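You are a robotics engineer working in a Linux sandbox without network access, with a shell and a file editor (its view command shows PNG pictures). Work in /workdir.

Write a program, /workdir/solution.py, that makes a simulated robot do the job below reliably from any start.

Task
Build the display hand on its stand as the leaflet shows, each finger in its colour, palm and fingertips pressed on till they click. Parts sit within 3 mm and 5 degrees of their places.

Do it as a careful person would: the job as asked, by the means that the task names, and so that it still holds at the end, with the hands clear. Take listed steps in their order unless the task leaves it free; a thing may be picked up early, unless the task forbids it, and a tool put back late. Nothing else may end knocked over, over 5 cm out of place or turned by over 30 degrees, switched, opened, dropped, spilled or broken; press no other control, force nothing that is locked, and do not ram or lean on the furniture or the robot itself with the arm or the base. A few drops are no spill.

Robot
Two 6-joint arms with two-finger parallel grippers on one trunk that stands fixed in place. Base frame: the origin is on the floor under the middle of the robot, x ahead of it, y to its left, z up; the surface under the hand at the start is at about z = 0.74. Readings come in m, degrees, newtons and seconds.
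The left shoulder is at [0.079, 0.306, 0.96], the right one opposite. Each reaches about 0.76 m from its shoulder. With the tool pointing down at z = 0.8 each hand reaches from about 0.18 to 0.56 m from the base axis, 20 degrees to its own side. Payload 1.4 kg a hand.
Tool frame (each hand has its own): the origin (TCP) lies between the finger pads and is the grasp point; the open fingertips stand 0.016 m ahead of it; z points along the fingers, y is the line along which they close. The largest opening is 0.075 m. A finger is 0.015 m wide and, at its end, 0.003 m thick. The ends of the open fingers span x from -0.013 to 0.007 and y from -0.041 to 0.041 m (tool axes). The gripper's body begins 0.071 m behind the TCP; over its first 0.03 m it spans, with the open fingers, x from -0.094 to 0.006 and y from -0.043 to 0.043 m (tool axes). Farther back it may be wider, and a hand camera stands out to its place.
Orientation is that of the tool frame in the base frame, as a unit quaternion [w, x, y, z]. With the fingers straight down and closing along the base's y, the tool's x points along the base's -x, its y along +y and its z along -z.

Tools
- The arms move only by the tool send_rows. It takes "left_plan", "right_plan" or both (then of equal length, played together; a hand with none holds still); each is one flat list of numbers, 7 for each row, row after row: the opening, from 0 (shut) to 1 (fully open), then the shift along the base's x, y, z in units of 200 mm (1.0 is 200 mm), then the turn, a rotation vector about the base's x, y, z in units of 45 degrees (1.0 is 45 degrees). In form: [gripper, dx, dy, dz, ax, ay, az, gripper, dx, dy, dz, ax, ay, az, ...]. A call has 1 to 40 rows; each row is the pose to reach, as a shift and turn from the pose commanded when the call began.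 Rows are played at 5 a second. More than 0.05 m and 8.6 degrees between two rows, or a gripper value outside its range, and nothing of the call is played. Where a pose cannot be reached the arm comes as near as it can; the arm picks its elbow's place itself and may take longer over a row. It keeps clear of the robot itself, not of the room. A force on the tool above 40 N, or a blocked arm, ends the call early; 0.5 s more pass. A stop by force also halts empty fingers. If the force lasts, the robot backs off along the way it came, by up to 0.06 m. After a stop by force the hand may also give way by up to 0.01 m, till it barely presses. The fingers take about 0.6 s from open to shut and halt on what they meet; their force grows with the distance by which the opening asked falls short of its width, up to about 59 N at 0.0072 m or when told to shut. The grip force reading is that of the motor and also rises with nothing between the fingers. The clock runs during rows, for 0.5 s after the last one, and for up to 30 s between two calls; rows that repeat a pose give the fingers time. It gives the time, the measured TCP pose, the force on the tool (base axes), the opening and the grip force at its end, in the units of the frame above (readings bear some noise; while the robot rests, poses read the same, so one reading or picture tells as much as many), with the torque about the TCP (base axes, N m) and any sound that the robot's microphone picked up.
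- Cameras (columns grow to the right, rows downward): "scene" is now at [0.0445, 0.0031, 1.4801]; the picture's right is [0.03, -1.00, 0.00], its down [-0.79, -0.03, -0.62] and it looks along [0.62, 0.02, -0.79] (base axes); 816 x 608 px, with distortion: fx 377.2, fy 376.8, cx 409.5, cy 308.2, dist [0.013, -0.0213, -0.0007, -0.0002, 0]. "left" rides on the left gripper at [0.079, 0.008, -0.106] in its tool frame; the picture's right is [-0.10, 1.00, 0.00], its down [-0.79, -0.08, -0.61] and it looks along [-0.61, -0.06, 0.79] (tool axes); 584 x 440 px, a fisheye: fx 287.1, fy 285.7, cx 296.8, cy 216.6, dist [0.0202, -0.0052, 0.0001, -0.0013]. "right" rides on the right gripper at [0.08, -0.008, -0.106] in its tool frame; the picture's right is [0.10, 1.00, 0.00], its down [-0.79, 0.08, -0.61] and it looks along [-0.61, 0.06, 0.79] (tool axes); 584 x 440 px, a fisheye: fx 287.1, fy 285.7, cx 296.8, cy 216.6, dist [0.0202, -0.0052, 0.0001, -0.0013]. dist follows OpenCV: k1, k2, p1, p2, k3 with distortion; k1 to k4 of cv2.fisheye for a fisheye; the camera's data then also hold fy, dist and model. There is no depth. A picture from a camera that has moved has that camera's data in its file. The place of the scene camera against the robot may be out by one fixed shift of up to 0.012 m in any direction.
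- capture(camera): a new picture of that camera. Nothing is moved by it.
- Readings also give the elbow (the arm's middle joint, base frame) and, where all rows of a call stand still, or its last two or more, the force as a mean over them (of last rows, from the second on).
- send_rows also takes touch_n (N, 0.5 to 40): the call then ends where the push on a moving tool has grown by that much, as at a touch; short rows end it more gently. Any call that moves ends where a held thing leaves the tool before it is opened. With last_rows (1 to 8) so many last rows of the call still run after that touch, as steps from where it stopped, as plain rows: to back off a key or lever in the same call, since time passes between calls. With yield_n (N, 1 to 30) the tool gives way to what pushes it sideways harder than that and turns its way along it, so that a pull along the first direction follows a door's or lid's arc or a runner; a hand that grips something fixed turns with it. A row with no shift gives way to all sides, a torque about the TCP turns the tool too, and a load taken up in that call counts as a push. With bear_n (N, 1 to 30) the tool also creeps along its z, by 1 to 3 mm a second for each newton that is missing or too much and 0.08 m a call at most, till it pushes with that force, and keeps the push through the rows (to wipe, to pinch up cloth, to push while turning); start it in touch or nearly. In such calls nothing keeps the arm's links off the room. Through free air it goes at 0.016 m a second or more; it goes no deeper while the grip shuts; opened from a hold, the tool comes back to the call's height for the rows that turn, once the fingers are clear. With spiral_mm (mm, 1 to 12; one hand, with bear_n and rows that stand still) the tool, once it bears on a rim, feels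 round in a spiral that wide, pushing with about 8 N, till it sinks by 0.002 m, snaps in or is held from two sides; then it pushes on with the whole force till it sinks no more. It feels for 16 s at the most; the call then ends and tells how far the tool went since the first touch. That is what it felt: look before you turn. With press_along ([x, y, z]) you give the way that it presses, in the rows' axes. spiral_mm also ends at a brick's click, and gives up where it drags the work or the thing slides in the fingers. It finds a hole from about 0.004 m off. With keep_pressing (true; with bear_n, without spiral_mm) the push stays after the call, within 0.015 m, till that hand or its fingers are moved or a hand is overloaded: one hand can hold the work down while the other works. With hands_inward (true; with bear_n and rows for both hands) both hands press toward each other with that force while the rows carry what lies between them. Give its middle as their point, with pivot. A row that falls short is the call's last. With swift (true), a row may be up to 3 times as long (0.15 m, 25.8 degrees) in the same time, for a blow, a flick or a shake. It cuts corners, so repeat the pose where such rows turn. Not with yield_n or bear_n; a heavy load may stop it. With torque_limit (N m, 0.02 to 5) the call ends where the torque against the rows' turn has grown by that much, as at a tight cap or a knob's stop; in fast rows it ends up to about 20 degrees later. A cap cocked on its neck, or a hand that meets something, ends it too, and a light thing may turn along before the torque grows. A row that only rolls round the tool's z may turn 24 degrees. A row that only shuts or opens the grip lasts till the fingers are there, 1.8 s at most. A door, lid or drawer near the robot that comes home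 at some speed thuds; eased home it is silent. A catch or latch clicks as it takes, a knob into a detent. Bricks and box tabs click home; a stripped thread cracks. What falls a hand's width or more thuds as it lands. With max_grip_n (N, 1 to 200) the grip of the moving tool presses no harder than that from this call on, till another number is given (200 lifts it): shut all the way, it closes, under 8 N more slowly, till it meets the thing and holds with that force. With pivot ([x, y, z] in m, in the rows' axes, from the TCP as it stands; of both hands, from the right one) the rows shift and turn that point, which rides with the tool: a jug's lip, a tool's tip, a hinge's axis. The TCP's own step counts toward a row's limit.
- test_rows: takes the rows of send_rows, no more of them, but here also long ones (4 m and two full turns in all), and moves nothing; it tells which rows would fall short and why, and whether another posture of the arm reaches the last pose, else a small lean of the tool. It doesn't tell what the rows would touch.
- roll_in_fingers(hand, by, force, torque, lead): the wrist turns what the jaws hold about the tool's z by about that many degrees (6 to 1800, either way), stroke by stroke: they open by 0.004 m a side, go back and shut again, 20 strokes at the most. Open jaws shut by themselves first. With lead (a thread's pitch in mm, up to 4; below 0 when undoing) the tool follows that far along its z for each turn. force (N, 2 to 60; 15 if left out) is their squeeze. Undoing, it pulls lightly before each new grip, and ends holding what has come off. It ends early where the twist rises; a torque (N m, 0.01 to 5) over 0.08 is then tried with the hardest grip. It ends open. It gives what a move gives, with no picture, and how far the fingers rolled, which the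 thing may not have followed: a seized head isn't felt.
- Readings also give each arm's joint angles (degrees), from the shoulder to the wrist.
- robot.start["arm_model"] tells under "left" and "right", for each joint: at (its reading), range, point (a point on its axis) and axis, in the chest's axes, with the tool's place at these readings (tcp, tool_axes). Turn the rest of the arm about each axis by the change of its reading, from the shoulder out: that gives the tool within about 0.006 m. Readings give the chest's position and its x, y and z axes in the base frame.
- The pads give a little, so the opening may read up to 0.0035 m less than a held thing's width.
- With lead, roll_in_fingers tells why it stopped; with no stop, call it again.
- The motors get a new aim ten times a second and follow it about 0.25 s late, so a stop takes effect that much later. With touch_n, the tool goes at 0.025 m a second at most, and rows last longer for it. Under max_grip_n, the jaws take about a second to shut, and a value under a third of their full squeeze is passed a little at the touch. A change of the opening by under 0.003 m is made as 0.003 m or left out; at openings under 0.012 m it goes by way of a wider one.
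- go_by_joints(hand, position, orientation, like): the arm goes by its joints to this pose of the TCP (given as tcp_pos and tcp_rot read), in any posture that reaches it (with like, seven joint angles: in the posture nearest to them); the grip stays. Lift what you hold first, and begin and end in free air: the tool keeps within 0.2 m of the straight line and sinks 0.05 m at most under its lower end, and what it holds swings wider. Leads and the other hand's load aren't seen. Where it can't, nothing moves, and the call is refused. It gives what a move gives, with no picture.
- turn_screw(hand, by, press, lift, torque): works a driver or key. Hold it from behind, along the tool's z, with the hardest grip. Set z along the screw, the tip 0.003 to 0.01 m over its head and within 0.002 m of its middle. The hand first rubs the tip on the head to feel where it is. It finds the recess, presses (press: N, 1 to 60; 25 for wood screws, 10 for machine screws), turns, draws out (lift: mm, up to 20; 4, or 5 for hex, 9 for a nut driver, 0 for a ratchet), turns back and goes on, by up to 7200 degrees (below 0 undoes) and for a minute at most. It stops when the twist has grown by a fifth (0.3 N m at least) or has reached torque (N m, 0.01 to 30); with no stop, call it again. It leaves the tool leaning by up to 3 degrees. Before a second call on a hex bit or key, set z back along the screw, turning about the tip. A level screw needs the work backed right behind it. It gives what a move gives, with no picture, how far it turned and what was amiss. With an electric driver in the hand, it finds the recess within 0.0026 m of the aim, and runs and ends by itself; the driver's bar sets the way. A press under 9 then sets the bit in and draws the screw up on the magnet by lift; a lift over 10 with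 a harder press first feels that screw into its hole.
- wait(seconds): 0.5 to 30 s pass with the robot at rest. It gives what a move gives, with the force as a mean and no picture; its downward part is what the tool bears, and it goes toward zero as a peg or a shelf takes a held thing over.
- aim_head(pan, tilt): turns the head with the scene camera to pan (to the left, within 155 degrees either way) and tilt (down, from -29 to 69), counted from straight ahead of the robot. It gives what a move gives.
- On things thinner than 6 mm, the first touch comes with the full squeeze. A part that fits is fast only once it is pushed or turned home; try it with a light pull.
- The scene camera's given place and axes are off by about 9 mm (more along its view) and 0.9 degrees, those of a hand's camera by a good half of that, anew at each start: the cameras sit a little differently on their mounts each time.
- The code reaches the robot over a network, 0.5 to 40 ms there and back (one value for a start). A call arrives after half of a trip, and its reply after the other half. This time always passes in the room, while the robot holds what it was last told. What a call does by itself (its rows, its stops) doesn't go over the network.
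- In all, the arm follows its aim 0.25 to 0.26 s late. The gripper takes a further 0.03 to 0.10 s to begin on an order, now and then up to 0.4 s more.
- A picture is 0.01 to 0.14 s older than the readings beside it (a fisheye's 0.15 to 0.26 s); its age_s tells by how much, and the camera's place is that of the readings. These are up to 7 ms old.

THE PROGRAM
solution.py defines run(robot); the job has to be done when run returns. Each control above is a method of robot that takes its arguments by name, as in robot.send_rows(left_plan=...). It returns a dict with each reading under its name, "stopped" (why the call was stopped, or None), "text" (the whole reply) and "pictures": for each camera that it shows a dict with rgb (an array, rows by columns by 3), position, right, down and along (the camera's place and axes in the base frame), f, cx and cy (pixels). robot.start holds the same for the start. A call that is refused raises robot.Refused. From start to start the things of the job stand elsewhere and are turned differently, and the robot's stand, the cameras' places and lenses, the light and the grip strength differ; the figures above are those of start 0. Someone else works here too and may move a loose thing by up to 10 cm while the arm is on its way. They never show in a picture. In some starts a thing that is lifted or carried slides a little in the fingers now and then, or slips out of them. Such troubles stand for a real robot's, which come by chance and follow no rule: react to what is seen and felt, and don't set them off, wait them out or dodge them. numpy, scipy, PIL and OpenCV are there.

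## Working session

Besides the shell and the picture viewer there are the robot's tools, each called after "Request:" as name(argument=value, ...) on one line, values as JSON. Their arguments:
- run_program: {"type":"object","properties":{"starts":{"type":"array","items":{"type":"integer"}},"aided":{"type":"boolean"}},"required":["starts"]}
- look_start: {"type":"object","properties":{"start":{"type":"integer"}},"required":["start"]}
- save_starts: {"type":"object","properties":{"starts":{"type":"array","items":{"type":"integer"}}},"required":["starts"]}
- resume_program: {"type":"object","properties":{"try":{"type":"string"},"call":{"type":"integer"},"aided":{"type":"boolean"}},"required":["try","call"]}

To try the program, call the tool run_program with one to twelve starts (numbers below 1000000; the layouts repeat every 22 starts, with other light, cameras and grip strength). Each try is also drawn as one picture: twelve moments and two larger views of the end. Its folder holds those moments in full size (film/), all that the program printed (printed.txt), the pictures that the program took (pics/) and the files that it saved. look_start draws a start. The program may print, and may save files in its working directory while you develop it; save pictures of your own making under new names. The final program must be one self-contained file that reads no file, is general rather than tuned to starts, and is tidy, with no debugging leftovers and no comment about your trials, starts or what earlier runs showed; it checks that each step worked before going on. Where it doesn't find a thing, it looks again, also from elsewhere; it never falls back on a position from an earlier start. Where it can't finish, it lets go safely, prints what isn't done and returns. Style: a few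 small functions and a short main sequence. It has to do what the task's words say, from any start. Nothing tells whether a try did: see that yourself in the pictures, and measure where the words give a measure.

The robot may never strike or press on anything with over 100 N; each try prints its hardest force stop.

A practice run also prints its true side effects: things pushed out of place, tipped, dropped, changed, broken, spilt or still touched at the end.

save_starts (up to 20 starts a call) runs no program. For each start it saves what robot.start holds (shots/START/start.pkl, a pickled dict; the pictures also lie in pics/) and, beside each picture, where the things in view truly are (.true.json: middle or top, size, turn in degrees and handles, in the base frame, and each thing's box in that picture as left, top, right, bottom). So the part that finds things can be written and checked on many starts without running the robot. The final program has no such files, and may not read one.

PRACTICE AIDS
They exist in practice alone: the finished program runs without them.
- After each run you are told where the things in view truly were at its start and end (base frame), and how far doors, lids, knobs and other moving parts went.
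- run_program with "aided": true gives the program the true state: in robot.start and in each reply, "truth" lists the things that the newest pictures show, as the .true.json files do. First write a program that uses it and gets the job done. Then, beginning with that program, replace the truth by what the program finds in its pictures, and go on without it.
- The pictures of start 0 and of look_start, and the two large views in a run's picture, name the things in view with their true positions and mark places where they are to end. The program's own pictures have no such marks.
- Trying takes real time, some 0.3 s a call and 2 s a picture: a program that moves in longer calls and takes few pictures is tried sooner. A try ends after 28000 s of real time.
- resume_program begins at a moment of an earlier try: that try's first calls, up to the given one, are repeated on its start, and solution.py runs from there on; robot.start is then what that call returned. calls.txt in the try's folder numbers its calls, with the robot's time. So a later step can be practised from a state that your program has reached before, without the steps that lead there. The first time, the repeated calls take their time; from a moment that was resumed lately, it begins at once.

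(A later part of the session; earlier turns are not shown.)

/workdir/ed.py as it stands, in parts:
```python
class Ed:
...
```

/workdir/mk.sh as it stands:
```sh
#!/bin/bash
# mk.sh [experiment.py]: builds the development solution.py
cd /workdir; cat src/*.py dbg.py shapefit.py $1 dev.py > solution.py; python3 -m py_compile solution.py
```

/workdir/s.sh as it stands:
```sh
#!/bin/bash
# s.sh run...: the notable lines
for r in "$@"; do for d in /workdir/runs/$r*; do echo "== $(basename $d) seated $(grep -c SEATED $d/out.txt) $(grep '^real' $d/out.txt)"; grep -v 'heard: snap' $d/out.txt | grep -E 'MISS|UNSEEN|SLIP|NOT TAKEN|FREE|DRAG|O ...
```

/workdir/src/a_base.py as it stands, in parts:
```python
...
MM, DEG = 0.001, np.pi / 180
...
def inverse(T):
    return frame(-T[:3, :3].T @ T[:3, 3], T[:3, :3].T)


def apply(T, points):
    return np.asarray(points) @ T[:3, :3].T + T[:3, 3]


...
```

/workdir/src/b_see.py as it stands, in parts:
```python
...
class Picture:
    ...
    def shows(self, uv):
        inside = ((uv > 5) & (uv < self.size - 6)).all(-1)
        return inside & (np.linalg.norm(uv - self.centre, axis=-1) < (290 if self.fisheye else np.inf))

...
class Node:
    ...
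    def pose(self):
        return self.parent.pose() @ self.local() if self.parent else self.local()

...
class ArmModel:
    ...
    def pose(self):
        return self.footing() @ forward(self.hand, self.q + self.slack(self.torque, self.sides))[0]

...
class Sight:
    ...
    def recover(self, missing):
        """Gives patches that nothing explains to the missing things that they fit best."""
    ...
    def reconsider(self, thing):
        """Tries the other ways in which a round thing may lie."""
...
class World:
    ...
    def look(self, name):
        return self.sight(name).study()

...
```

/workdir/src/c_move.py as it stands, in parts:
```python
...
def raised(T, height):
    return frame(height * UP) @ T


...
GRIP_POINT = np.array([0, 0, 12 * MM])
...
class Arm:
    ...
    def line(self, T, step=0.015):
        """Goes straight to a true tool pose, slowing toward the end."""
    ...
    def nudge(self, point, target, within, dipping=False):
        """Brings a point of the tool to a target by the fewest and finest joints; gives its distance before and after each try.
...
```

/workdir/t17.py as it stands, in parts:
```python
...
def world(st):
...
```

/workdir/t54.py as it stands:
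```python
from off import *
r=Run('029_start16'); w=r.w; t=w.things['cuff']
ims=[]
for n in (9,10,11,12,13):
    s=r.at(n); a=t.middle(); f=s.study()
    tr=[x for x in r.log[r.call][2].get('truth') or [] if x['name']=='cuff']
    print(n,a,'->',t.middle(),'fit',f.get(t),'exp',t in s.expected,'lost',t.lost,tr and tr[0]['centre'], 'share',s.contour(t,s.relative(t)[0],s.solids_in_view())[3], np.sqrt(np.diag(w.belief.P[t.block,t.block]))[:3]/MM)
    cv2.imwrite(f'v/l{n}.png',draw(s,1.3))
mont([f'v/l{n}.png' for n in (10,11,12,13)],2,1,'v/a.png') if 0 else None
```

View /workdir/v/a.png

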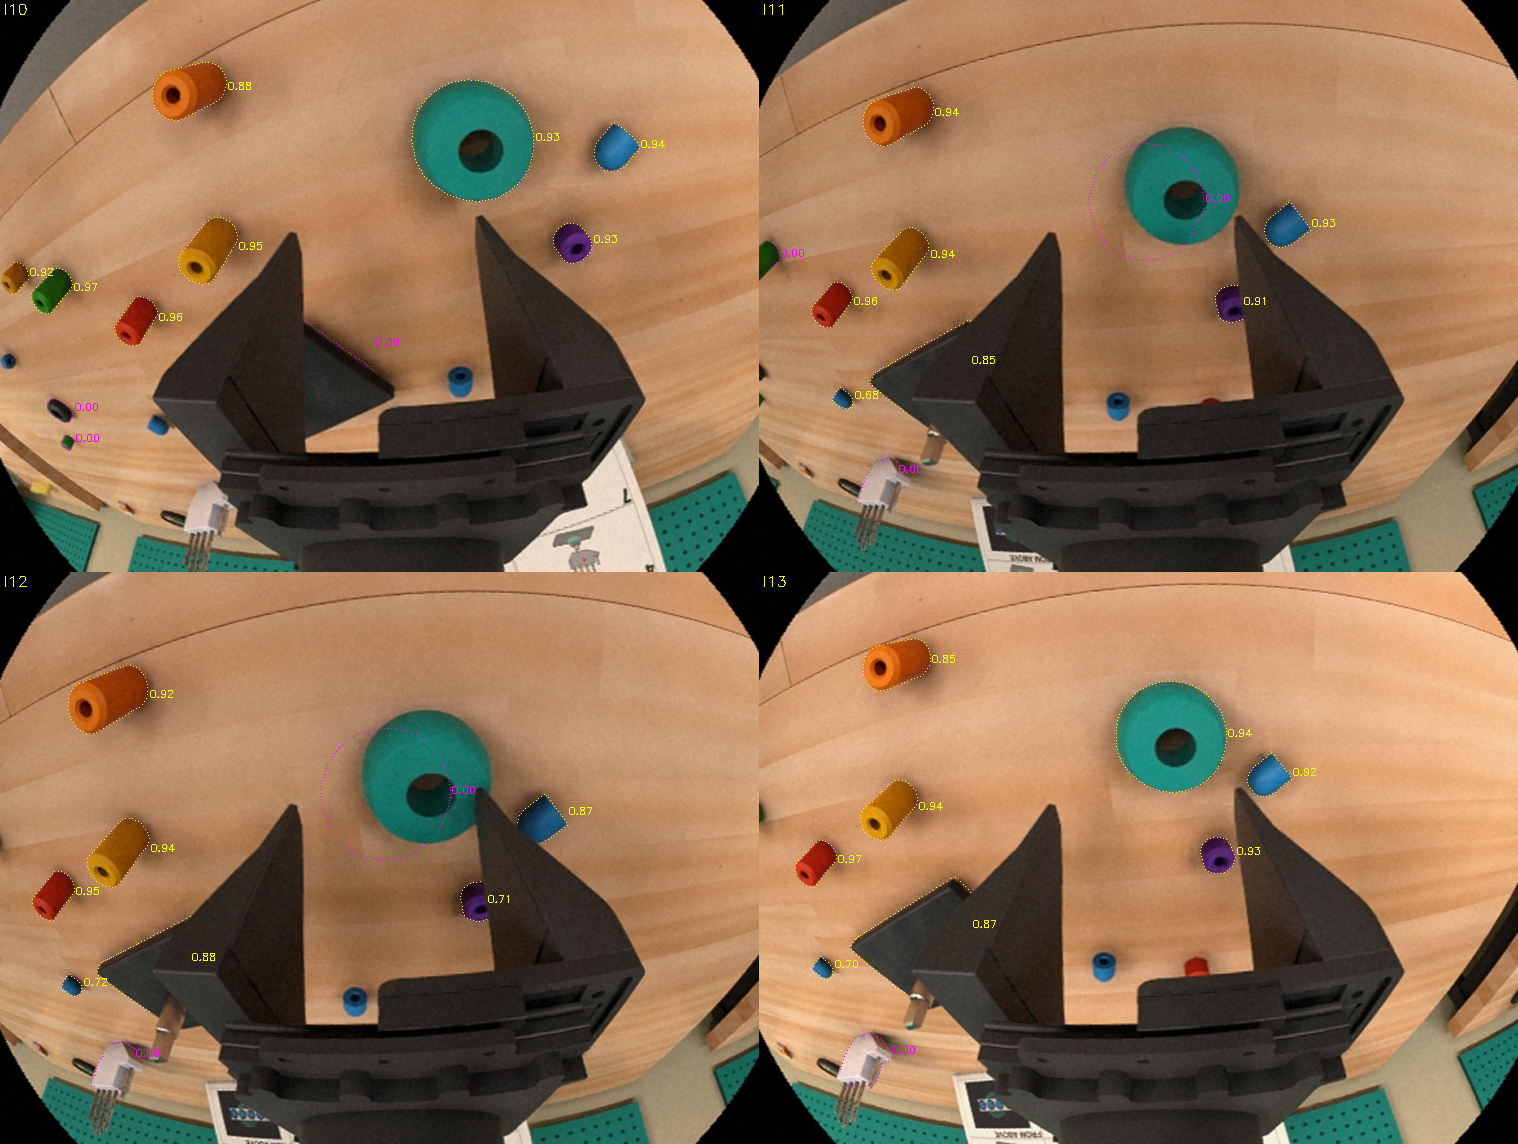

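```bash
cd /workdir && cat > /tmp/p.py <<'E'
from ed import Ed
e=Ed('src/b_see.py')
e('''                thing.lost = thing not in found
                if thing in found and thing.may_have_toppled and fits.get(thing, 0) < 0.75 and self.reconsider(thing):
                    again.append(thing)
        again += self.recover([thing for thing in self.things if thing.lost or not thing.known])
''','''                if thing in found and thing.may_have_toppled and fits.get(thing, 0) < 0.75 and self.reconsider(thing):
                    again.append(thing)
                thing.lost = thing not in [*fits, *again]
        again += self.recover([thing for thing in self.things if thing.lost or not thing.known])
        for thing in found:
            thing.lost = False
''')
e=Ed('src/e_job.py')
e('''        def moved():
            if thing not in self.world.look(arm.hand):
                self.world.look("scene")
            change''','''        def shows():
            return thing in self.world.look(arm.hand) or thing in self.world.look("scene")

        def moved():
            change''')
e('''        if moved():
            return False
        if not thing.lost:
            arrived = arm.line(raised(thing.pose() @ inverse(way.place.T) @ way.tool, 1 * MM))
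            if arrived and not moved() and arm.nudge(GRIP_POINT, apply(thing.pose(), point), 1.5 * MM)[-1] < 4 * MM:
''','''        measured = shows()
        if moved():
            return False
        if measured or len(thing.failures) > 1 and not thing.lost:
            arrived = arm.line(raised(thing.pose() @ inverse(way.place.T) @ way.tool, 1 * MM))
            shows()
            if arrived and not moved() and arm.nudge(GRIP_POINT, apply(thing.pose(), point), 1.5 * MM)[-1] < 4 * MM:
''')
E
python3 /tmp/p.py; cat ed.py; OMP_NUM_THREADS=1 python3 t54.py
```

```text
class Ed:
    def __init__(s,p): s.p='/workdir/'+p; s.s=open(s.p).read()
    def __call__(s,a,b):
        assert s.s.count(a)==1,(s.s.count(a),a); s.s=s.s.replace(a,b); open(s.p,'w').write(s.s); return s
    def between(s,a,b,new):
        i=s.s.index(a); j=s.s.index(b,i+1); s.s=s.s[:i]+new+s.s[j:]; open(s.p,'w').write(s.s); return s
9 [0.38 0.27 0.75] -> [0.38 0.27 0.75] fit None exp False lost False [0.388, 0.266, 0.752] share 0.16 [4.1  3.76 0.1 ]
10 [0.38 0.27 0.75] -> [0.37 0.31 0.75] fit 0.9328111935589384 exp True lost False [0.365, 0.328, 0.752] share 1.0 [4.07 3.67 0.1 ]
11 [0.37 0.31 0.75] -> [0.36 0.33 0.75] fit 0.9334837444101134 exp True lost False [0.365, 0.328, 0.752] share 0.9823008849557522 [4.  3.6 0.1]
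12 [0.37 0.31 0.75] -> [0.36 0.33 0.75] fit 0.9314447713714016 exp True lost False [0.365, 0.328, 0.752] share 0.9224806201550387 [3.98 3.6  0.1 ]
13 [0.37 0.31 0.75] -> [0.36 0.33 0.75] fit 0.94276998967499 exp True lost False [0.365, 0.329, 0.752] share 1.0 [3.99 3.6  0.1 ]
```

```bash
cd /workdir && ./mk.sh
```

```text
(no output)
```

Request:
run_program(starts=[0,5,16,19,42,29,24,28,30,32,33,26], aided=true)

```text
start 0: the program ran to its end; ended at 839 s after 480 calls; force stops 0; side effects: none; picture: runs/034_start0/film.png
truly, at the start (base frame, m): hand stand middle [0.476, -0.042, 0.777], turned -95.0 degrees; cuff middle [0.325, 0.005, 0.752], turned -53.0 degrees; wrist ring middle [0.423, -0.303, 0.747], turned 41.0 degrees; long finger segment middle [0.346, -0.074, 0.757], turned 131.0 degrees; long finger segment middle [0.562, -0.266, 0.755], turned -97.0 degrees; short finger segment middle [0.488, -0.18, 0.749], turned 12.0 degrees; long finger segment middle [0.416, -0.158, 0.758], turned -103.0 degrees; short finger segment middle [0.46, 0.37, 0.751], turned -42.0 degrees; long finger segment middle [0.369, 0.114, 0.756], turned -92.0 degrees; short finger segment middle [0.421, -0.418, 0.749], turned 13.0 degrees; long finger segment middle [0.366, -0.266, 0.752], turned -19.0 degrees; short finger segment middle [0.427, 0.234, 0.747], turned -82.0 degrees; palm middle [0.629, -0.149, 0.809], turned -69.0 degrees; fingertip middle [0.36, 0.375, 0.749], turned -177.0 degrees; fingertip middle [0.506, 0.138, 0.749], turned -61.0 degrees; fingertip middle [0.442, 0.131, 0.749], turned 160.0 degrees
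truly, at the end (base frame, m): hand stand middle [0.476, -0.042, 0.777], turned -95.0 degrees; cuff middle [0.476, -0.042, 0.766], turned 27.0 degrees; wrist ring middle [0.476, -0.043, 0.785], turned 176.0 degrees; long finger segment middle [0.48, 0.019, 0.846], turned 124.0 degrees; long finger segment middle [0.478, -0.007, 0.878], turned -42.0 degrees; short finger segment middle [0.478, -0.007, 0.903], turned 78.0 degrees; long finger segment middle [0.476, -0.03, 0.881], turned -78.0 degrees; short finger segment middle [0.476, -0.03, 0.91], turned -88.0 degrees; long finger segment middle [0.475, -0.054, 0.879], turned -78.0 degrees; short finger segment middle [0.475, -0.054, 0.904], turned 115.0 degrees; long finger segment middle [0.473, -0.078, 0.875], turned 41.0 degrees; short finger segment middle [0.473, -0.078, 0.895], turned -59.0 degrees; palm middle [0.477, -0.03, 0.862], turned -94.0 degrees; fingertip middle [0.476, -0.03, 0.931], turned 102.0 degrees; fingertip middle [0.48, 0.019, 0.873], turned 99.0 degrees; fingertip middle [0.475, -0.054, 0.924], turned -80.0 degrees

start 5: the program ran to its end; ended at 868 s after 489 calls; force stops 0; side effects: none; picture: runs/034_start5/film.png
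truly, at the start (base frame, m): hand stand middle [0.513, 0.081, 0.777], turned 153.0 degrees; cuff middle [0.415, 0.21, 0.752], turned -85.0 degrees; wrist ring middle [0.369, -0.227, 0.747], turned -161.0 degrees; long finger segment middle [0.595, 0.247, 0.757], turned -173.0 degrees; long finger segment middle [0.506, -0.03, 0.755], turned 52.0 degrees; short finger segment middle [0.393, 0.512, 0.749], turned 71.0 degrees; long finger segment middle [0.564, -0.195, 0.758], turned -167.0 degrees; short finger segment middle [0.534, 0.266, 0.751], turned -126.0 degrees; long finger segment middle [0.351, 0.286, 0.756], turned -97.0 degrees; short finger segment middle [0.318, 0.042, 0.749], turned -131.0 degrees; long finger segment middle [0.303, 0.145, 0.752], turned -138.0 degrees; short finger segment middle [0.371, 0.367, 0.747], turned -177.0 degrees; palm middle [0.693, -0.026, 0.809], turned -125.0 degrees; fingertip middle [0.328, 0.202, 0.749], turned 55.0 degrees; fingertip middle [0.424, -0.138, 0.749], turned -22.0 degrees; fingertip middle [0.385, 0.06, 0.749], turned 61.0 degrees
truly, at the end (base frame, m): hand stand middle [0.513, 0.081, 0.777], turned 153.0 degrees; cuff middle [0.512, 0.081, 0.766], turned -9.0 degrees; wrist ring middle [0.512, 0.081, 0.785], turned -113.0 degrees; long finger segment middle [0.457, 0.109, 0.846], turned 160.0 degrees; long finger segment middle [0.48, 0.097, 0.878], turned 89.0 degrees; short finger segment middle [0.48, 0.097, 0.903], turned 17.0 degrees; long finger segment middle [0.502, 0.086, 0.881], turned -156.0 degrees; short finger segment middle [0.502, 0.087, 0.91], turned -151.0 degrees; long finger segment middle [0.523, 0.075, 0.879], turned 176.0 degrees; short finger segment middle [0.523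, 0.076, 0.904], turned -98.0 degrees; long finger segment middle [0.544, 0.064, 0.875], turned -62.0 degrees; short finger segment middle [0.545, 0.065, 0.895], turned -178.0 degrees; palm middle [0.501, 0.087, 0.862], turned -27.0 degrees; fingertip middle [0.545, 0.065, 0.913], turned 151.0 degrees; fingertip middle [0.481, 0.097, 0.922], turned -165.0 degrees; fingertip middle [0.502, 0.086, 0.931], turned 168.0 degrees

start 16: the program ran to its end; ended at 1265 s after 743 calls; force stops 0; side effects: none; picture: runs/034_start16/film.png
truly, at the start (base frame, m): hand stand middle [0.516, 0.136, 0.777], turned -67.0 degrees; cuff middle [0.388, 0.266, 0.752], turned 63.0 degrees; wrist ring middle [0.505, -0.211, 0.747], turned 89.0 degrees; long finger segment middle [0.305, 0.204, 0.757], turned 117.0 degrees; long finger segment middle [0.409, 0.079, 0.755], turned -137.0 degrees; short finger segment middle [0.551, 0.342, 0.749], turned -95.0 degrees; long finger segment middle [0.379, 0.171, 0.758], turned 169.0 degrees; short finger segment middle [0.337, -0.035, 0.751], turned -7.0 degrees; long finger segment middle [0.362, 0.015, 0.756], turned 131.0 degrees; short finger segment middle [0.579, -0.307, 0.749], turned 156.0 degrees; long finger segment middle [0.288, -0.124, 0.752], turned 89.0 degrees; short finger segment middle [0.44, 0.353, 0.747], turned 176.0 degrees; palm middle [0.703, -0.082, 0.809], turned -64.0 degrees; fingertip middle [0.537, 0.271, 0.749], turned -9.0 degrees; fingertip middle [0.389, -0.258, 0.749], turned -174.0 degrees; fingertip middle [0.391, 0.379, 0.749], turned -50.0 degrees
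truly, at the end (base frame, m): hand stand middle [0.447, 0.042, 0.783], turned -53.0 degrees; cuff middle [0.455, 0.049, 0.785], turned -63.0 degrees; wrist ring middle [0.44, 0.038, 0.781], turned 126.0 degrees; long finger segment middle [0.356, 0.051, 0.767], turned 137.0 degrees; long finger segment middle [0.347, 0.011, 0.76], turned 68.0 degrees; short finger segment middle [0.327, -0.004, 0.754], turned 68.0 degrees; long finger segment middle [0.355, -0.013, 0.758], turned 126.0 degrees; short finger segment middle [0.324, -0.037, 0.75], turned -48.0 degrees; long finger segment middle [0.37, -0.031, 0.758], turned 111.0 degrees; short finger segment middle [0.35, -0.047, 0.752], turned 111.0 degrees; long finger segment middle [0.392, -0.045, 0.76], turned 127.0 degrees; short finger segment middle [0.376, -0.057, 0.756], turned 129.0 degrees; palm middle [0.374, 0.002, 0.764], turned -53.0 degrees; fingertip middle [0.496, -0.025, 0.748], turned -143.0 degrees; fingertip middle [0.335, 0.034, 0.762], turned 120.0 degrees; fingertip middle [0.362, -0.068, 0.752], turned -37.0 degrees
Stopped: the stand can't be found. Not fitted: fingertip, fingertip.

start 19: the program ran to its end; ended at 834 s after 499 calls; force stops 0; side effects: none; picture: runs/034_start19/film.png
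truly, at the start (base frame, m): hand stand middle [0.496, 0.037, 0.777], turned -90.0 degrees; cuff middle [0.351, -0.005, 0.752], turned -38.0 degrees; wrist ring middle [0.386, -0.289, 0.747], turned -121.0 degrees; long finger segment middle [0.591, -0.003, 0.757], turned -61.0 degrees; long finger segment middle [0.371, -0.118, 0.755], turned -37.0 degrees; short finger segment middle [0.606, 0.153, 0.749], turned 46.0 degrees; long finger segment middle [0.318, -0.389, 0.758], turned 37.0 degrees; short finger segment middle [0.426, 0.164, 0.751], turned -174.0 degrees; long finger segment middle [0.461, 0.282, 0.756], turned 34.0 degrees; short finger segment middle [0.493, -0.154, 0.749], turned 90.0 degrees; long finger segment middle [0.516, -0.101, 0.752], turned 176.0 degrees; short finger segment middle [0.352, 0.393, 0.747], turned -130.0 degrees; palm middle [0.671, -0.056, 0.809], turned -100.0 degrees; fingertip middle [0.478, 0.362, 0.749], turned -121.0 degrees; fingertip middle [0.513, 0.15, 0.749], turned -176.0 degrees; fingertip middle [0.644, 0.299, 0.749], turned 106.0 degrees
truly, at the end (base frame, m): hand stand middle [0.496, 0.037, 0.777], turned -90.0 degrees; cuff middle [0.497, 0.037, 0.766], turned -126.0 degrees; wrist ring middle [0.496, 0.036, 0.785], turned -74.0 degrees; long finger segment middle [0.495, 0.098, 0.846], turned -25.0 degrees; long finger segment middle [0.496, 0.073, 0.878], turned -37.0 degrees; short finger segment middle [0.495, 0.073, 0.903], turned -2.0 degrees; long finger segment middle [0.496, 0.049, 0.881], turned 40.0 degrees; short finger segment middle [0.496, 0.048, 0.909], turned 175.0 degrees; long finger segment middle [0.496, 0.025, 0.879], turned -26.0 degrees; short finger segment middle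 [0.496, 0.025, 0.904], turned 128.0 degrees; long finger segment middle [0.496, 0.001, 0.875], turned -153.0 degrees; short finger segment middle [0.496, 0.001, 0.895], turned 172.0 degrees; palm middle [0.496, 0.049, 0.862], turned -89.0 degrees; fingertip middle [0.497, 0.025, 0.924], turned 90.0 degrees; fingertip middle [0.496, 0.073, 0.922], turned -94.0 degrees; fingertip middle [0.495, 0.098, 0.873], turned 125.0 degrees

start 42: the program ran to its end; ended at 896 s after 487 calls; force stops 0; side effects: none; picture: runs/034_start42/film.png
truly, at the start (base frame, m): hand stand middle [0.475, -0.125, 0.777], turned -9.0 degrees; cuff middle [0.604, 0.264, 0.752], turned 100.0 degrees; wrist ring middle [0.297, -0.162, 0.747], turned -23.0 degrees; long finger segment middle [0.438, 0.214, 0.757], turned -38.0 degrees; long finger segment middle [0.336, -0.324, 0.755], turned 100.0 degrees; short finger segment middle [0.493, 0.342, 0.749], turned -159.0 degrees; long finger segment middle [0.505, -0.016, 0.758], turned -92.0 degrees; short finger segment middle [0.34, -0.087, 0.751], turned 11.0 degrees; long finger segment middle [0.51, 0.238, 0.756], turned -37.0 degrees; short finger segment middle [0.382, -0.487, 0.749], turned 88.0 degrees; long finger segment middle [0.425, -0.266, 0.752], turned -110.0 degrees; short finger segment middle [0.553, 0.098, 0.747], turned -82.0 degrees; palm middle [0.556, -0.284, 0.809], turned -120.0 degrees; fingertip middle [0.626, 0.054, 0.749], turned -3.0 degrees; fingertip middle [0.384, 0.08, 0.749], turned -178.0 degrees; fingertip middle [0.444, 0.014, 0.749], turned 65.0 degrees
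truly, at the end (base frame, m): hand stand middle [0.475, -0.125, 0.777], turned -9.0 degrees; cuff middle [0.475, -0.124, 0.766], turned 60.0 degrees; wrist ring middle [0.474, -0.125, 0.785], turned -96.0 degrees; long finger segment middle [0.511, -0.129, 0.878], turned 121.0 degrees; long finger segment middle [0.487, -0.126, 0.881], turned -98.0 degrees; short finger segment middle [0.487, -0.126, 0.91], turned -37.0 degrees; long finger segment middle [0.464, -0.123, 0.879], turned -60.0 degrees; short finger segment middle [0.463, -0.123, 0.904], turned 142.0 degrees; long finger segment middle [0.44, -0.119, 0.875], turned -120.0 degrees; short finger segment middle [0.44, -0.12, 0.895], turned -96.0 degrees; palm middle [0.487, -0.126, 0.862], turned 172.0 degrees; fingertip middle [0.487, -0.126, 0.931], turned -173.0 degrees; fingertip middle [0.463, -0.123, 0.924], turned 126.0 degrees; fingertip middle [0.439, -0.12, 0.913], turned 128.0 degrees; fingertip middle [0.511, -0.13, 0.923], turned -172.0 degrees

start 29: the program ran to its end; ended at 804 s after 472 calls; force stops 0; side effects: none; picture: runs/034_start29/film.png
truly, at the start (base frame, m): hand stand middle [0.464, 0.005, 0.777], turned 106.0 degrees; cuff middle [0.326, 0.224, 0.752], turned -119.0 degrees; wrist ring middle [0.337, -0.211, 0.747], turned -117.0 degrees; long finger segment middle [0.511, 0.224, 0.757], turned 177.0 degrees; long finger segment middle [0.5, -0.272, 0.755], turned -32.0 degrees; short finger segment middle [0.254, -0.138, 0.749], turned -162.0 degrees; long finger segment middle [0.223, 0.086, 0.758], turned -35.0 degrees; short finger segment middle [0.352, 0.036, 0.751], turned 167.0 degrees; long finger segment middle [0.403,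 0.373, 0.756], turned 22.0 degrees; short finger segment middle [0.325, -0.404, 0.749], turned -18.0 degrees; long finger segment middle [0.353, -0.031, 0.752], turned 164.0 degrees; short finger segment middle [0.248, 0.003, 0.747], turned -97.0 degrees; palm middle [0.592, -0.161, 0.809], turned -93.0 degrees; fingertip middle [0.273, 0.293, 0.749], turned -75.0 degrees; fingertip middle [0.198, -0.099, 0.749], turned 150.0 degrees; fingertip middle [0.466, 0.192, 0.749], turned -159.0 degrees
truly, at the end (base frame, m): hand stand middle [0.464, 0.005, 0.777], turned 106.0 degrees; cuff middle [0.465, 0.006, 0.766], turned -42.0 degrees; wrist ring middle [0.464, 0.006, 0.785], turned 152.0 degrees; long finger segment middle [0.447, 0.065, 0.846], turned 145.0 degrees; long finger segment middle [0.454, 0.04, 0.878], turned -1.0 degrees; short finger segment middle [0.454, 0.04, 0.903], turned -117.0 degrees; long finger segment middle [0.461, 0.017, 0.881], turned 52.0 degrees; short finger segment middle [0.461, 0.017, 0.91], turned 162.0 degrees; long finger segment middle [0.468, -0.006, 0.879], turned -65.0 degrees; short finger segment middle [0.468, -0.006, 0.904], turned 132.0 degrees; long finger segment middle [0.474, -0.029, 0.875], turned -168.0 degrees; short finger segment middle [0.474, -0.029, 0.895], turned -125.0 degrees; palm middle [0.461, 0.017, 0.862], turned -74.0 degrees; fingertip middle [0.447, 0.064, 0.873], turned 135.0 degrees; fingertip middle [0.461, 0.017, 0.931], turned 122.0 degrees; fingertip middle [0.454, 0.04, 0.922], turned 75.0 degrees

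start 24: the program ran to its end; ended at 742 s after 449 calls; force stops 0; side effects: none; picture: runs/034_start24/film.png
truly, at the start (base frame, m): hand stand middle [0.28, 0.19, 0.777], turned -88.0 degrees; cuff middle [0.395, 0.394, 0.752], turned -140.0 degrees; wrist ring middle [0.324, -0.311, 0.747], turned -162.0 degrees; long finger segment middle [0.387, 0.221, 0.757], turned -164.0 degrees; long finger segment middle [0.593, -0.085, 0.755], turned 12.0 degrees; short finger segment middle [0.311, 0.003, 0.749], turned 37.0 degrees; long finger segment middle [0.45, -0.032, 0.758], turned 74.0 degrees; short finger segment middle [0.404, 0.112, 0.751], turned -128.0 degrees; long finger segment middle [0.379, 0.036, 0.756], turned -85.0 degrees; short finger segment middle [0.616, -0.271, 0.749], turned -129.0 degrees; long finger segment middle [0.463, 0.072, 0.752], turned 67.0 degrees; short finger segment middle [0.459, 0.126, 0.747], turned -92.0 degrees; palm middle [0.484, -0.202, 0.809], turned -88.0 degrees; fingertip middle [0.506, 0.015, 0.749], turned 143.0 degrees; fingertip middle [0.56, -0.13, 0.749], turned 157.0 degrees; fingertip middle [0.383, 0.502, 0.749], turned 151.0 degrees
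truly, at the end (base frame, m): hand stand middle [0.28, 0.19, 0.777], turned -88.0 degrees; cuff middle [0.28, 0.19, 0.766], turned 166.0 degrees; wrist ring middle [0.28, 0.19, 0.785], turned -56.0 degrees; long finger segment middle [0.278, 0.252, 0.846], turned -101.0 degrees; long finger segment middle [0.279, 0.226, 0.878], turned 89.0 degrees; short finger segment middle [0.279, 0.226, 0.903], turned 8.0 degrees; long finger segment middle [0.28, 0.202, 0.881], turned 42.0 degrees; short finger segment middle [0.28, 0.202, 0.91], turned -114.0 degrees; long finger segment middle [0.28, 0.178, 0.879], turned -95.0 degrees; short finger segment middle [0.28, 0.178, 0.904], turned -34.0 degrees; long finger segment middle [0.281, 0.154, 0.875], turned -8.0 degrees; short finger segment middle [0.281, 0.155, 0.895], turned -157.0 degrees; palm middle [0.28, 0.203, 0.862], turned -88.0 degrees; fingertip middle [0.278, 0.252, 0.873], turned 78.0 degrees; fingertip middle [0.28, 0.178, 0.924], turned -81.0 degrees; fingertip middle [0.279, 0.226, 0.922], turned 93.0 degrees

start 28: the program ran to its end; ended at 753 s after 442 calls; force stops 0; side effects: none; picture: runs/034_start28/film.png
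truly, at the start (base frame, m): hand stand middle [0.493, 0.051, 0.777], turned 136.0 degrees; cuff middle [0.448, 0.212, 0.752], turned 66.0 degrees; wrist ring middle [0.336, -0.036, 0.747], turned 174.0 degrees; long finger segment middle [0.3, -0.228, 0.757], turned 94.0 degrees; long finger segment middle [0.351, -0.114, 0.755], turned -161.0 degrees; short finger segment middle [0.399, 0.298, 0.749], turned 156.0 degrees; long finger segment middle [0.527, -0.313, 0.758], turned 173.0 degrees; short finger segment middle [0.384, 0.4, 0.751], turned 86.0 degrees; long finger segment middle [0.556, 0.346, 0.756], turned -24.0 degrees; short finger segment middle [0.613, -0.061, 0.749], turned -94.0 degrees; long finger segment middle [0.479, -0.116, 0.752], turned -136.0 degrees; short finger segment middle [0.278, 0.037, 0.747], turned -178.0 degrees; palm middle [0.555, -0.124, 0.809], turned -82.0 degrees; fingertip middle [0.335, 0.075, 0.749], turned -103.0 degrees; fingertip middle [0.453, -0.203, 0.749], turned -15.0 degrees; fingertip middle [0.342, 0.275, 0.749], turned 38.0 degrees
truly, at the end (base frame, m): hand stand middle [0.493, 0.051, 0.777], turned 136.0 degrees; cuff middle [0.493, 0.051, 0.766], turned 156.0 degrees; wrist ring middle [0.493, 0.052, 0.785], turned -64.0 degrees; long finger segment middle [0.448, 0.094, 0.846], turned 142.0 degrees; long finger segment middle [0.467, 0.076, 0.878], turned -129.0 degrees; short finger segment middle [0.467, 0.076, 0.903], turned 113.0 degrees; long finger segment middle [0.484, 0.06, 0.881], turned -175.0 degrees; short finger segment middle [0.484, 0.06, 0.91], turned 24.0 degrees; long finger segment middle [0.501, 0.043, 0.879], turned -71.0 degrees; short finger segment middle [0.501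, 0.043, 0.904], turned -37.0 degrees; long finger segment middle [0.518, 0.026, 0.875], turned -146.0 degrees; short finger segment middle [0.519, 0.026, 0.895], turned -152.0 degrees; palm middle [0.484, 0.06, 0.862], turned -44.0 degrees; fingertip middle [0.519, 0.026, 0.913], turned 134.0 degrees; fingertip middle [0.467, 0.076, 0.922], turned -177.0 degrees; fingertip middle [0.449, 0.094, 0.873], turned 138.0 degrees

start 30: the program ran to its end; ended at 761 s after 452 calls; force stops 0; side effects: none; picture: runs/034_start30/film.png
truly, at the start (base frame, m): hand stand middle [0.352, -0.143, 0.777], turned -115.0 degrees; cuff middle [0.44, 0.143, 0.752], turned 167.0 degrees; wrist ring middle [0.299, -0.309, 0.747], turned 169.0 degrees; long finger segment middle [0.333, 0.259, 0.757], turned -110.0 degrees; long finger segment middle [0.655, -0.141, 0.755], turned 20.0 degrees; short finger segment middle [0.434, 0.268, 0.749], turned -1.0 degrees; long finger segment middle [0.33, 0.045, 0.758], turned 64.0 degrees; short finger segment middle [0.535, 0.207, 0.751], turned -100.0 degrees; long finger segment middle [0.322, 0.169, 0.756], turned -85.0 degrees; short finger segment middle [0.489, -0.311, 0.749], turned -97.0 degrees; long finger segment middle [0.236, -0.098, 0.752], turned -52.0 degrees; short finger segment middle [0.338, 0.334, 0.747], turned -37.0 degrees; palm middle [0.491, -0.169, 0.809], turned -83.0 degrees; fingertip middle [0.453, -0.007, 0.749], turned -55.0 degrees; fingertip middle [0.427, -0.303, 0.749], turned 72.0 degrees; fingertip middle [0.421, 0.309, 0.749], turned 75.0 degrees
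truly, at the end (base frame, m): hand stand middle [0.352, -0.143, 0.777], turned -115.0 degrees; cuff middle [0.352, -0.143, 0.766], turned 142.0 degrees; wrist ring middle [0.352, -0.143, 0.785], turned 172.0 degrees; long finger segment middle [0.378, -0.088, 0.846], turned -137.0 degrees; long finger segment middle [0.368, -0.111, 0.878], turned 56.0 degrees; short finger segment middle [0.368, -0.111, 0.903], turned -85.0 degrees; long finger segment middle [0.357, -0.132, 0.881], turned 69.0 degrees; short finger segment middle [0.358, -0.132, 0.91], turned -139.0 degrees; long finger segment middle [0.347, -0.154, 0.879], turned -113.0 degrees; short finger segment middle [0.347, -0.154, 0.904], turned -46.0 degrees; long finger segment middle [0.337, -0.175, 0.875], turned 175.0 degrees; short finger segment middle [0.337, -0.176, 0.895], turned -77.0 degrees; palm middle [0.358, -0.132, 0.862], turned -115.0 degrees; fingertip middle [0.368, -0.111, 0.922], turned -119.0 degrees; fingertip middle [0.337, -0.176, 0.913], turned -99.0 degrees; fingertip middle [0.379, -0.088, 0.873], turned 113.0 degrees

start 32: the program ran to its end; ended at 745 s after 479 calls; force stops 0; side effects: none; picture: runs/034_start32/film.png
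truly, at the start (base frame, m): hand stand middle [0.468, -0.011, 0.777], turned 16.0 degrees; cuff middle [0.598, 0.429, 0.752], turned 179.0 degrees; wrist ring middle [0.564, 0.167, 0.747], turned 39.0 degrees; long finger segment middle [0.443, 0.57, 0.757], turned 80.0 degrees; short finger segment middle [0.53, 0.307, 0.749], turned 76.0 degrees; long finger segment middle [0.438, 0.133, 0.758], turned 160.0 degrees; short finger segment middle [0.358, 0.462, 0.751], turned 145.0 degrees; long finger segment middle [0.422, 0.436, 0.756], turned -11.0 degrees; short finger segment middle [0.286, 0.098, 0.749], turned 114.0 degrees; long finger segment middle [0.679, 0.029, 0.752], turned -161.0 degrees; short finger segment middle [0.422, 0.365, 0.747], turned 153.0 degrees; palm middle [0.6, -0.073, 0.809], turned -96.0 degrees; fingertip middle [0.363, 0.19, 0.749], turned 100.0 degrees; fingertip middle [0.451, 0.179, 0.749], turned 23.0 degrees; fingertip middle [0.401, 0.487, 0.749], turned 164.0 degrees; fingertip middle [0.51, -0.2, 0.749], turned -49.0 degrees
truly, at the end (base frame, m): hand stand middle [0.468, -0.011, 0.777], turned 16.0 degrees; cuff middle [0.468, -0.011, 0.766], turned 119.0 degrees; wrist ring middle [0.468, -0.011, 0.785], turned -12.0 degrees; long finger segment middle [0.527, 0.006, 0.846], turned -39.0 degrees; long finger segment middle [0.503, -0.002, 0.878], turned -82.0 degrees; short finger segment middle [0.503, -0.001, 0.903], turned 93.0 degrees; long finger segment middle [0.48, -0.008, 0.881], turned 143.0 degrees; short finger segment middle [0.48, -0.008, 0.91], turned 80.0 degrees; long finger segment middle [0.457, -0.015, 0.879], turned -41.0 degrees; short finger segment middle [0.457, -0.015, 0.904],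 turned 94.0 degrees; long finger segment middle [0.434, -0.022, 0.875], turned -146.0 degrees; short finger segment middle [0.434, -0.022, 0.895], turned 155.0 degrees; palm middle [0.48, -0.008, 0.862], turned -164.0 degrees; fingertip middle [0.457, -0.015, 0.924], turned 179.0 degrees; fingertip middle [0.434, -0.021, 0.913], turned 151.0 degrees; fingertip middle [0.48, -0.008, 0.931], turned -151.0 degrees

start 33: the program ran to its end; ended at 861 s after 523 calls; force stops 0; side effects: none; picture: runs/034_start33/film.png
truly, at the start (base frame, m): hand stand middle [0.389, 0.22, 0.777], turned -98.0 degrees; cuff middle [0.569, 0.234, 0.752], turned 6.0 degrees; wrist ring middle [0.373, -0.126, 0.747], turned 110.0 degrees; long finger segment middle [0.505, 0.05, 0.757], turned -94.0 degrees; long finger segment middle [0.233, -0.324, 0.755], turned -29.0 degrees; short finger segment middle [0.311, -0.006, 0.749], turned 89.0 degrees; long finger segment middle [0.542, -0.078, 0.758], turned -144.0 degrees; short finger segment middle [0.302, 0.477, 0.751], turned -155.0 degrees; long finger segment middle [0.257, 0.173, 0.756], turned 85.0 degrees; short finger segment middle [0.385, -0.029, 0.749], turned -141.0 degrees; long finger segment middle [0.264, 0.029, 0.752], turned -178.0 degrees; short finger segment middle [0.562, 0.025, 0.747], turned 123.0 degrees; palm middle [0.597, -0.163, 0.809], turned -85.0 degrees; fingertip middle [0.219, 0.113, 0.749], turned -160.0 degrees; fingertip middle [0.509, -0.217, 0.749], turned 83.0 degrees; fingertip middle [0.498, 0.194, 0.749], turned 116.0 degrees
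truly, at the end (base frame, m): hand stand middle [0.389, 0.22, 0.777], turned -98.0 degrees; cuff middle [0.389, 0.22, 0.766], turned 99.0 degrees; wrist ring middle [0.388, 0.22, 0.785], turned 54.0 degrees; long finger segment middle [0.397, 0.281, 0.846], turned -80.0 degrees; long finger segment middle [0.394, 0.255, 0.878], turned 41.0 degrees; short finger segment middle [0.394, 0.256, 0.903], turned -173.0 degrees; long finger segment middle [0.39, 0.232, 0.881], turned -159.0 degrees; short finger segment middle [0.391, 0.231, 0.91], turned 122.0 degrees; long finger segment middle [0.387, 0.208, 0.879], turned -161.0 degrees; short finger segment middle [0.387, 0.208, 0.904], turned 166.0 degrees; long finger segment middle [0.384, 0.184, 0.875], turned 179.0 degrees; short finger segment middle [0.384, 0.185, 0.895], turned 52.0 degrees; palm middle [0.391, 0.233, 0.862], turned -98.0 degrees; fingertip middle [0.387, 0.208, 0.924], turned 149.0 degrees; fingertip middle [0.394, 0.256, 0.922], turned -99.0 degrees; fingertip middle [0.39, 0.232, 0.931], turned 6.0 degrees

start 26: the program ran to its end; ended at 908 s after 534 calls; force stops 0; side effects: none; picture: runs/034_start26/film.png
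truly, at the start (base frame, m): hand stand middle [0.48, 0.046, 0.777], turned -113.0 degrees; cuff middle [0.313, 0.123, 0.752], turned -56.0 degrees; wrist ring middle [0.75, -0.041, 0.747], turned -101.0 degrees; long finger segment middle [0.638, 0.184, 0.757], turned -162.0 degrees; long finger segment middle [0.601, 0.084, 0.755], turned 84.0 degrees; short finger segment middle [0.453, 0.406, 0.749], turned -59.0 degrees; long finger segment middle [0.289, -0.073, 0.758], turned 179.0 degrees; short finger segment middle [0.527, 0.302, 0.751], turned 110.0 degrees; long finger segment middle [0.542, 0.237, 0.756], turned 114.0 degrees; short finger segment middle [0.401, -0.074, 0.749], turned 129.0 degrees; long finger segment middle [0.436, -0.394, 0.752], turned 35.0 degrees; short finger segment middle [0.555, 0.409, 0.747], turned -151.0 degrees; palm middle [0.589, -0.086, 0.809], turned -89.0 degrees; fingertip middle [0.428, 0.231, 0.749], turned 140.0 degrees; fingertip middle [0.443, -0.073, 0.749], turned -5.0 degrees; fingertip middle [0.334, 0.422, 0.749], turned 168.0 degrees
truly, at the end (base frame, m): hand stand middle [0.48, 0.046, 0.777], turned -113.0 degrees; cuff middle [0.48, 0.047, 0.766], turned -141.0 degrees; wrist ring middle [0.48, 0.046, 0.785], turned -129.0 degrees; long finger segment middle [0.504, 0.103, 0.846], turned 120.0 degrees; long finger segment middle [0.494, 0.079, 0.878], turned 66.0 degrees; short finger segment middle [0.494, 0.079, 0.903], turned -109.0 degrees; long finger segment middle [0.485, 0.057, 0.881], turned -133.0 degrees; short finger segment middle [0.485, 0.058, 0.91], turned 50.0 degrees; long finger segment middle [0.476, 0.035, 0.879], turned 100.0 degrees; short finger segment middle [0.475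, 0.036, 0.904], turned 89.0 degrees; long finger segment middle [0.466, 0.013, 0.875], turned 102.0 degrees; short finger segment middle [0.467, 0.013, 0.895], turned 158.0 degrees; palm middle [0.485, 0.058, 0.862], turned -113.0 degrees; fingertip middle [0.504, 0.103, 0.873], turned 83.0 degrees; fingertip middle [0.466, 0.013, 0.913], turned -158.0 degrees; fingertip middle [0.476, 0.036, 0.924], turned -112.0 degrees
```

```bash
cd /workdir; N=14 W=130 ./s.sh 034
```

```text
== 034_start0 seated 17 real 1042 in calls 599 calls 480 looks 143
MOVE fingertip 4 l130/60 stop[0.34 -0.2]lying cost 1.2 1.1 h 0 from [0.59 -0.03] call 20
 NOW fingertip 4 [0.35 -0.2 0.75] [1. 0.05 0.] 
 NOT TAKEN width 0.0356
 NOW palm [0.63 -0.17 0.77] [0. 0. 1.] 
MOVE fingertip 2 l-90 stop[0.34 0.04]lying cost 0.3 4.1 h 0 from [0.45 0.13] call 401
 NOW fingertip 2 [0.33 0.05 0.75] [-0.71 0.7 0.] 
MOVE fingertip 1 l-90 stop[0.36 0.29]lying cost 0.3 4.3 h 0 from [0.37 0.37] call 439
 NOW fingertip 1 [0.36 0.3 0.75] [-0. 1. 0.] 
== 034_start16 seated 15 real 1865 in calls 1254 calls 743 looks 189
MOVE short green segment r0 stop[0.32 -0.15]up cost 0.1 3.0 h 0 from [0.57 -0.31] call 253
 NOW short green segment [0.32 -0.15 0.75] [0. 0. 1.] 
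 MISS (0, 0) [-1.19 9.79 8.89] [2.1, 0.1, 1.7]
 ! 401 stopped in row 15 (right hand): the arm was blocked; the commanded pose is now the measured one []
 ! 405 stopped in row 13 (right hand): the arm was blocked (hand on something outside); the commanded pose is now the measured one
 ! 406 stopped in row 13 (right hand): the arm was blocked (hand on something outside); the commanded pose is now the measured one
 NOT TAKEN width 0.0164
 NOW fingertip 5 [0.54 0.27 0.75] [0.99 -0.15 0.] 
 NOT TAKEN width 0.0164
 NOW fingertip 5 [0.54 0.27 0.75] [0.99 -0.16 0.] 
MOVE fingertip 3 r-90 stop[0.29 0.01]lying cost 0.3 3.9 h 0 from [0.39 -0.26] call 436
 NOW fingertip 3 [0.29 -0. 0.75] [-0.06 -1. 0.] 
MOVE fingertip 1 r110 stop[0.36 -0.01]lying cost 0.6 4.4 h 0 from [0.54 -0.03] call 481
 NOT TAKEN width 0.0167
Stopped: the stand can't be found. Not fitted: fingertip, fingertip.
== 034_start19 seated 17 real 1027 in calls 602 calls 499 looks 142
MOVE fingertip 3 l-90 stop[0.34 0.08]lying cost 0.4 0.3 h 0 from [0.5 0.15] call 20
 NOW fingertip 3 [0.34 0.09 0.75] [-0.69 0.72 0.] 
MOVE fingertip 5 l120/90 stop[0.33 -0.08]lying cost 1.0 1.0 h 0 from [0.64 0.3] call 38
 NOW fingertip 5 [0.33 -0.07 0.75] [0.69 0.73 0.] 
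MOVE fingertip 1 l100 stop[0.33 -0.05]lying cost 0.6 4.3 h 0 from [0.49 0.21] call 455
 NOW fingertip 1 [0.34 -0.06 0.75] [0.72 -0.7 0.] 
== 034_start24 seated 17 real 1012 in calls 520 calls 449 looks 143
 OVERVIEW ['fingertip 2']
 OVERVIEW ['stand']
 NOT TAKEN width 0.018
 NOW fingertip 4 [0.39 -0.08 0.75] [-0.86 -0.51 0.] 
 NOT TAKEN width 0.018
 NOW fingertip 4 [0.32 -0.1 0.75] [-0.51 0.86 0.] 
MOVE fingertip 1 r-50 stop[0.32 0.02]up cost 0.9 3.4 h 0 from [0.55 -0.12] call 371
 NOW fingertip 1 [0.32 0.01 0.75] [0. 0. 1.] 
MOVE fingertip 2 r-50 stop[0.29 0.]up cost 1.0 3.4 h 0 from [0.27 -0.07] call 407
 NOW fingertip 2 [0.29 -0. 0.75] [0. 0. 1.] 
== 034_start26 seated 17 real 1212 in calls 666 calls 534 looks 154
MOVE fingertip 5 r90 stop[0.43 -0.28]lying cost 0.3 0.3 h 0 from [0.44 -0.07] call 20
 NOW fingertip 5 [0.44 -0.28 0.75] [1. -0.01 0.] 
FREE wrist ring [0.75 -0.05 0.75] call 54
MOVE palm r40 stop[0.32 0.18]up cost 0.1 0.1 h 0 from [0.59 -0.1] call 54
 NOW palm [0.32 0.18 0.77] [0. 0. 1.] 
FREE wrist ring [0.75 -0.05 0.75] call 69
DRAG wrist ring right [0.75 -0.05 0.75] call 69
 NOW [0.75 -0.05 0.75] False
FREE wrist ring [0.75 -0.05 0.75] call 75
DRAG wrist ring right [0.75 -0.05 0.75] call 75
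 NOW [0.75 -0.05 0.75] False
FREE wrist ring [0.75 -0.05 0.75] call 81
DRAG wrist ring right [0.75 -0.05 0.75] call 81
 NOW [0.75 -0.05 0.75] True
== 034_start28 seated 17 real 969 in calls 568 calls 442 looks 132
MOVE short purple segment l-90 stop[0.29 -0.02]lying cost 0.3 4.0 h 0 from [0.27 0.04] call 271
 NOT TAKEN width 0.017
 NOW short purple segment [0.27 0.04 0.75] [0. 0. 1.] 
MOVE fingertip 3 l90/270 stop[0.34 0.19]lying cost 0.7 4.3 h 0 from [0.27 -0.13] call 399
 NOW fingertip 3 [0.33 0.18 0.75] [0.03 -1. 0.] 
== 034_start29 seated 17 real 1051 in calls 575 calls 472 looks 146
FREE fingertip 5 [0.21 -0.09 0.75] call 20
DRAG fingertip 5 left [0.21 -0.09 0.75] call 20
 NOW [0.24 -0.07 0.75] False
MOVE fingertip 5 r90/90 stop[0.3 -0.07]lying cost 3.2 0.6 h 0 from [0.24 -0.07] call 28
 NOW fingertip 5 [0.29 -0.06 0.75] [-0.7 0.72 0.] 
MOVE fingertip 3 r-90 stop[0.29 0.06]lying cost 0.3 4.0 h 0 from [0.31 -0.31] call 387
 NOW fingertip 3 [0.29 0.04 0.75] [0.01 -1. 0.] 
MOVE fingertip 5 l-90 stop[0.29 -0.07]lying cost 0.3 4.4 h 0 from [0.29 -0.06] call 431
 NOW fingertip 5 [0.29 -0.06 0.75] [0.01 1. 0.] 
== 034_start30 seated 17 real 955 in calls 528 calls 452 looks 137
MOVE fingertip 3 r130/90 stop[0.39 0.08]lying cost 1.1 1.1 h 0 from [0.68 -0.26] call 20
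 NOW fingertip 3 [0.38 0.09 0.75] [-0.75 0.67 0.] 
MOVE short purple segment l0 stop[0.29 0.03]up cost 0.1 2.9 h 0 from [0.35 0.33] call 279
 NOW short purple segment [0.29 0.03 0.75] [0. 0. 1.] 
MOVE fingertip 3 l-50 stop[0.29 0.03]up cost 0.9 3.5 h 0 from [0.38 0.09] call 412
 NOW fingertip 3 [0.29 0.03 0.75] [0. 0. 1.] 
== 034_start32 seated 17 real 892 in calls 586 calls 479 looks 137
MOVE fingertip 1 l-90 stop[0.35 0.21]lying cost 0.3 4.3 h 0 from [0.42 0.49] call 442
 NOW fingertip 1 [0.35 0.23 0.75] [0.02 1. 0.] 
== 034_start33 seated 17 real 1065 in calls 621 calls 523 looks 148
FREE fingertip 3 [0.23 0.11 0.75] call 20
DRAG fingertip 3 left [0.23 0.11 0.75] call 20
 NOW [0.28 0.1 0.75] False
 NOT TAKEN width 0.0369
 NOW long orange segment [0.51 0.05 0.76] [0. 0. 1.] 
 NOT TAKEN width 0.0163
 NOW fingertip 4 [0.48 0.14 0.75] [-0.76 0.65 0.] 
MOVE fingertip 3 l-90 stop[0.29 -0.01]lying cost 0.4 4.0 h 0 from [0.28 0.1] call 423
 NOW fingertip 3 [0.29 0. 0.75] [-0. 1. 0.] 
MOVE fingertip 4 l90/270 stop[0.37 -0.01]lying cost 0.7 4.5 h 0 from [0.48 0.13] call 468
 NOW fingertip 4 [0.36 -0. 0.75] [-0.72 0.7 0.] 
== 034_start42 seated 17 real 1176 in calls 584 calls 487 looks 148
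 MISS (0, 0) [-1.27 -1.19 23.96] [0.3, 0.7, 5.4]
 OVERVIEW ['fingertip 3']
MOVE short red segment l0 stop[0.29 0.07]up cost 0.1 3.2 h 0 from [0.49 0.35] call 219
 NOW short red segment [0.29 0.08 0.75] [0. 0. 1.] 
MOVE fingertip 2 r-50 stop[0.35 -0.38]up cost 0.9 3.8 h 0 from [0.29 0.24] call 313
 NOW fingertip 2 [0.35 -0.38 0.75] [0. 0. 1.] 
MOVE fingertip 1 r90 stop[0.34 -0.38]lying cost 0.3 4.0 h 0 from [0.29 -0.23] call 370
 NOW fingertip 1 [0.35 -0.38 0.75] [0.71 0.71 0.] 
MOVE fingertip 5 l-90 stop[0.44 0.29]lying cost 0.3 4.2 h 0 from [0.38 0.08] call 406
 NOW fingertip 5 [0.44 0.3 0.75] [-0.01 1. 0.] 
MOVE fingertip 3 l130 stop[0.29 0.07]lying cost 0.8 4.7 h 0 from [0.62 0.06] call 444
 NOW fingertip 3 [0.29 0.06 0.75] [0.02 -1. 0.] 
== 034_start5 seated 17 real 1133 in calls 621 calls 489 looks 146
MOVE palm l60 stop[0.35 -0.06]up cost 0.4 2.9 h 0 from [0.69 -0.04] call 75
 NOW palm [0.35 -0.07 0.77] [0. 0. 1.] 
MOVE fingertip 1 r90 stop[0.32 -0.02]lying cost 0.4 3.9 h 0 from [0.43 -0.35] call 415
 NOW fingertip 1 [0.33 -0.02 0.75] [1. 0.04 0.] 
MOVE fingertip 3 l90/90 stop[0.43 0.29]lying cost 0.6 4.2 h 0 from [0.39 0.06] call 449
 NOW fingertip 3 [0.44 0.3 0.75] [0.69 0.72 0.] 
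```

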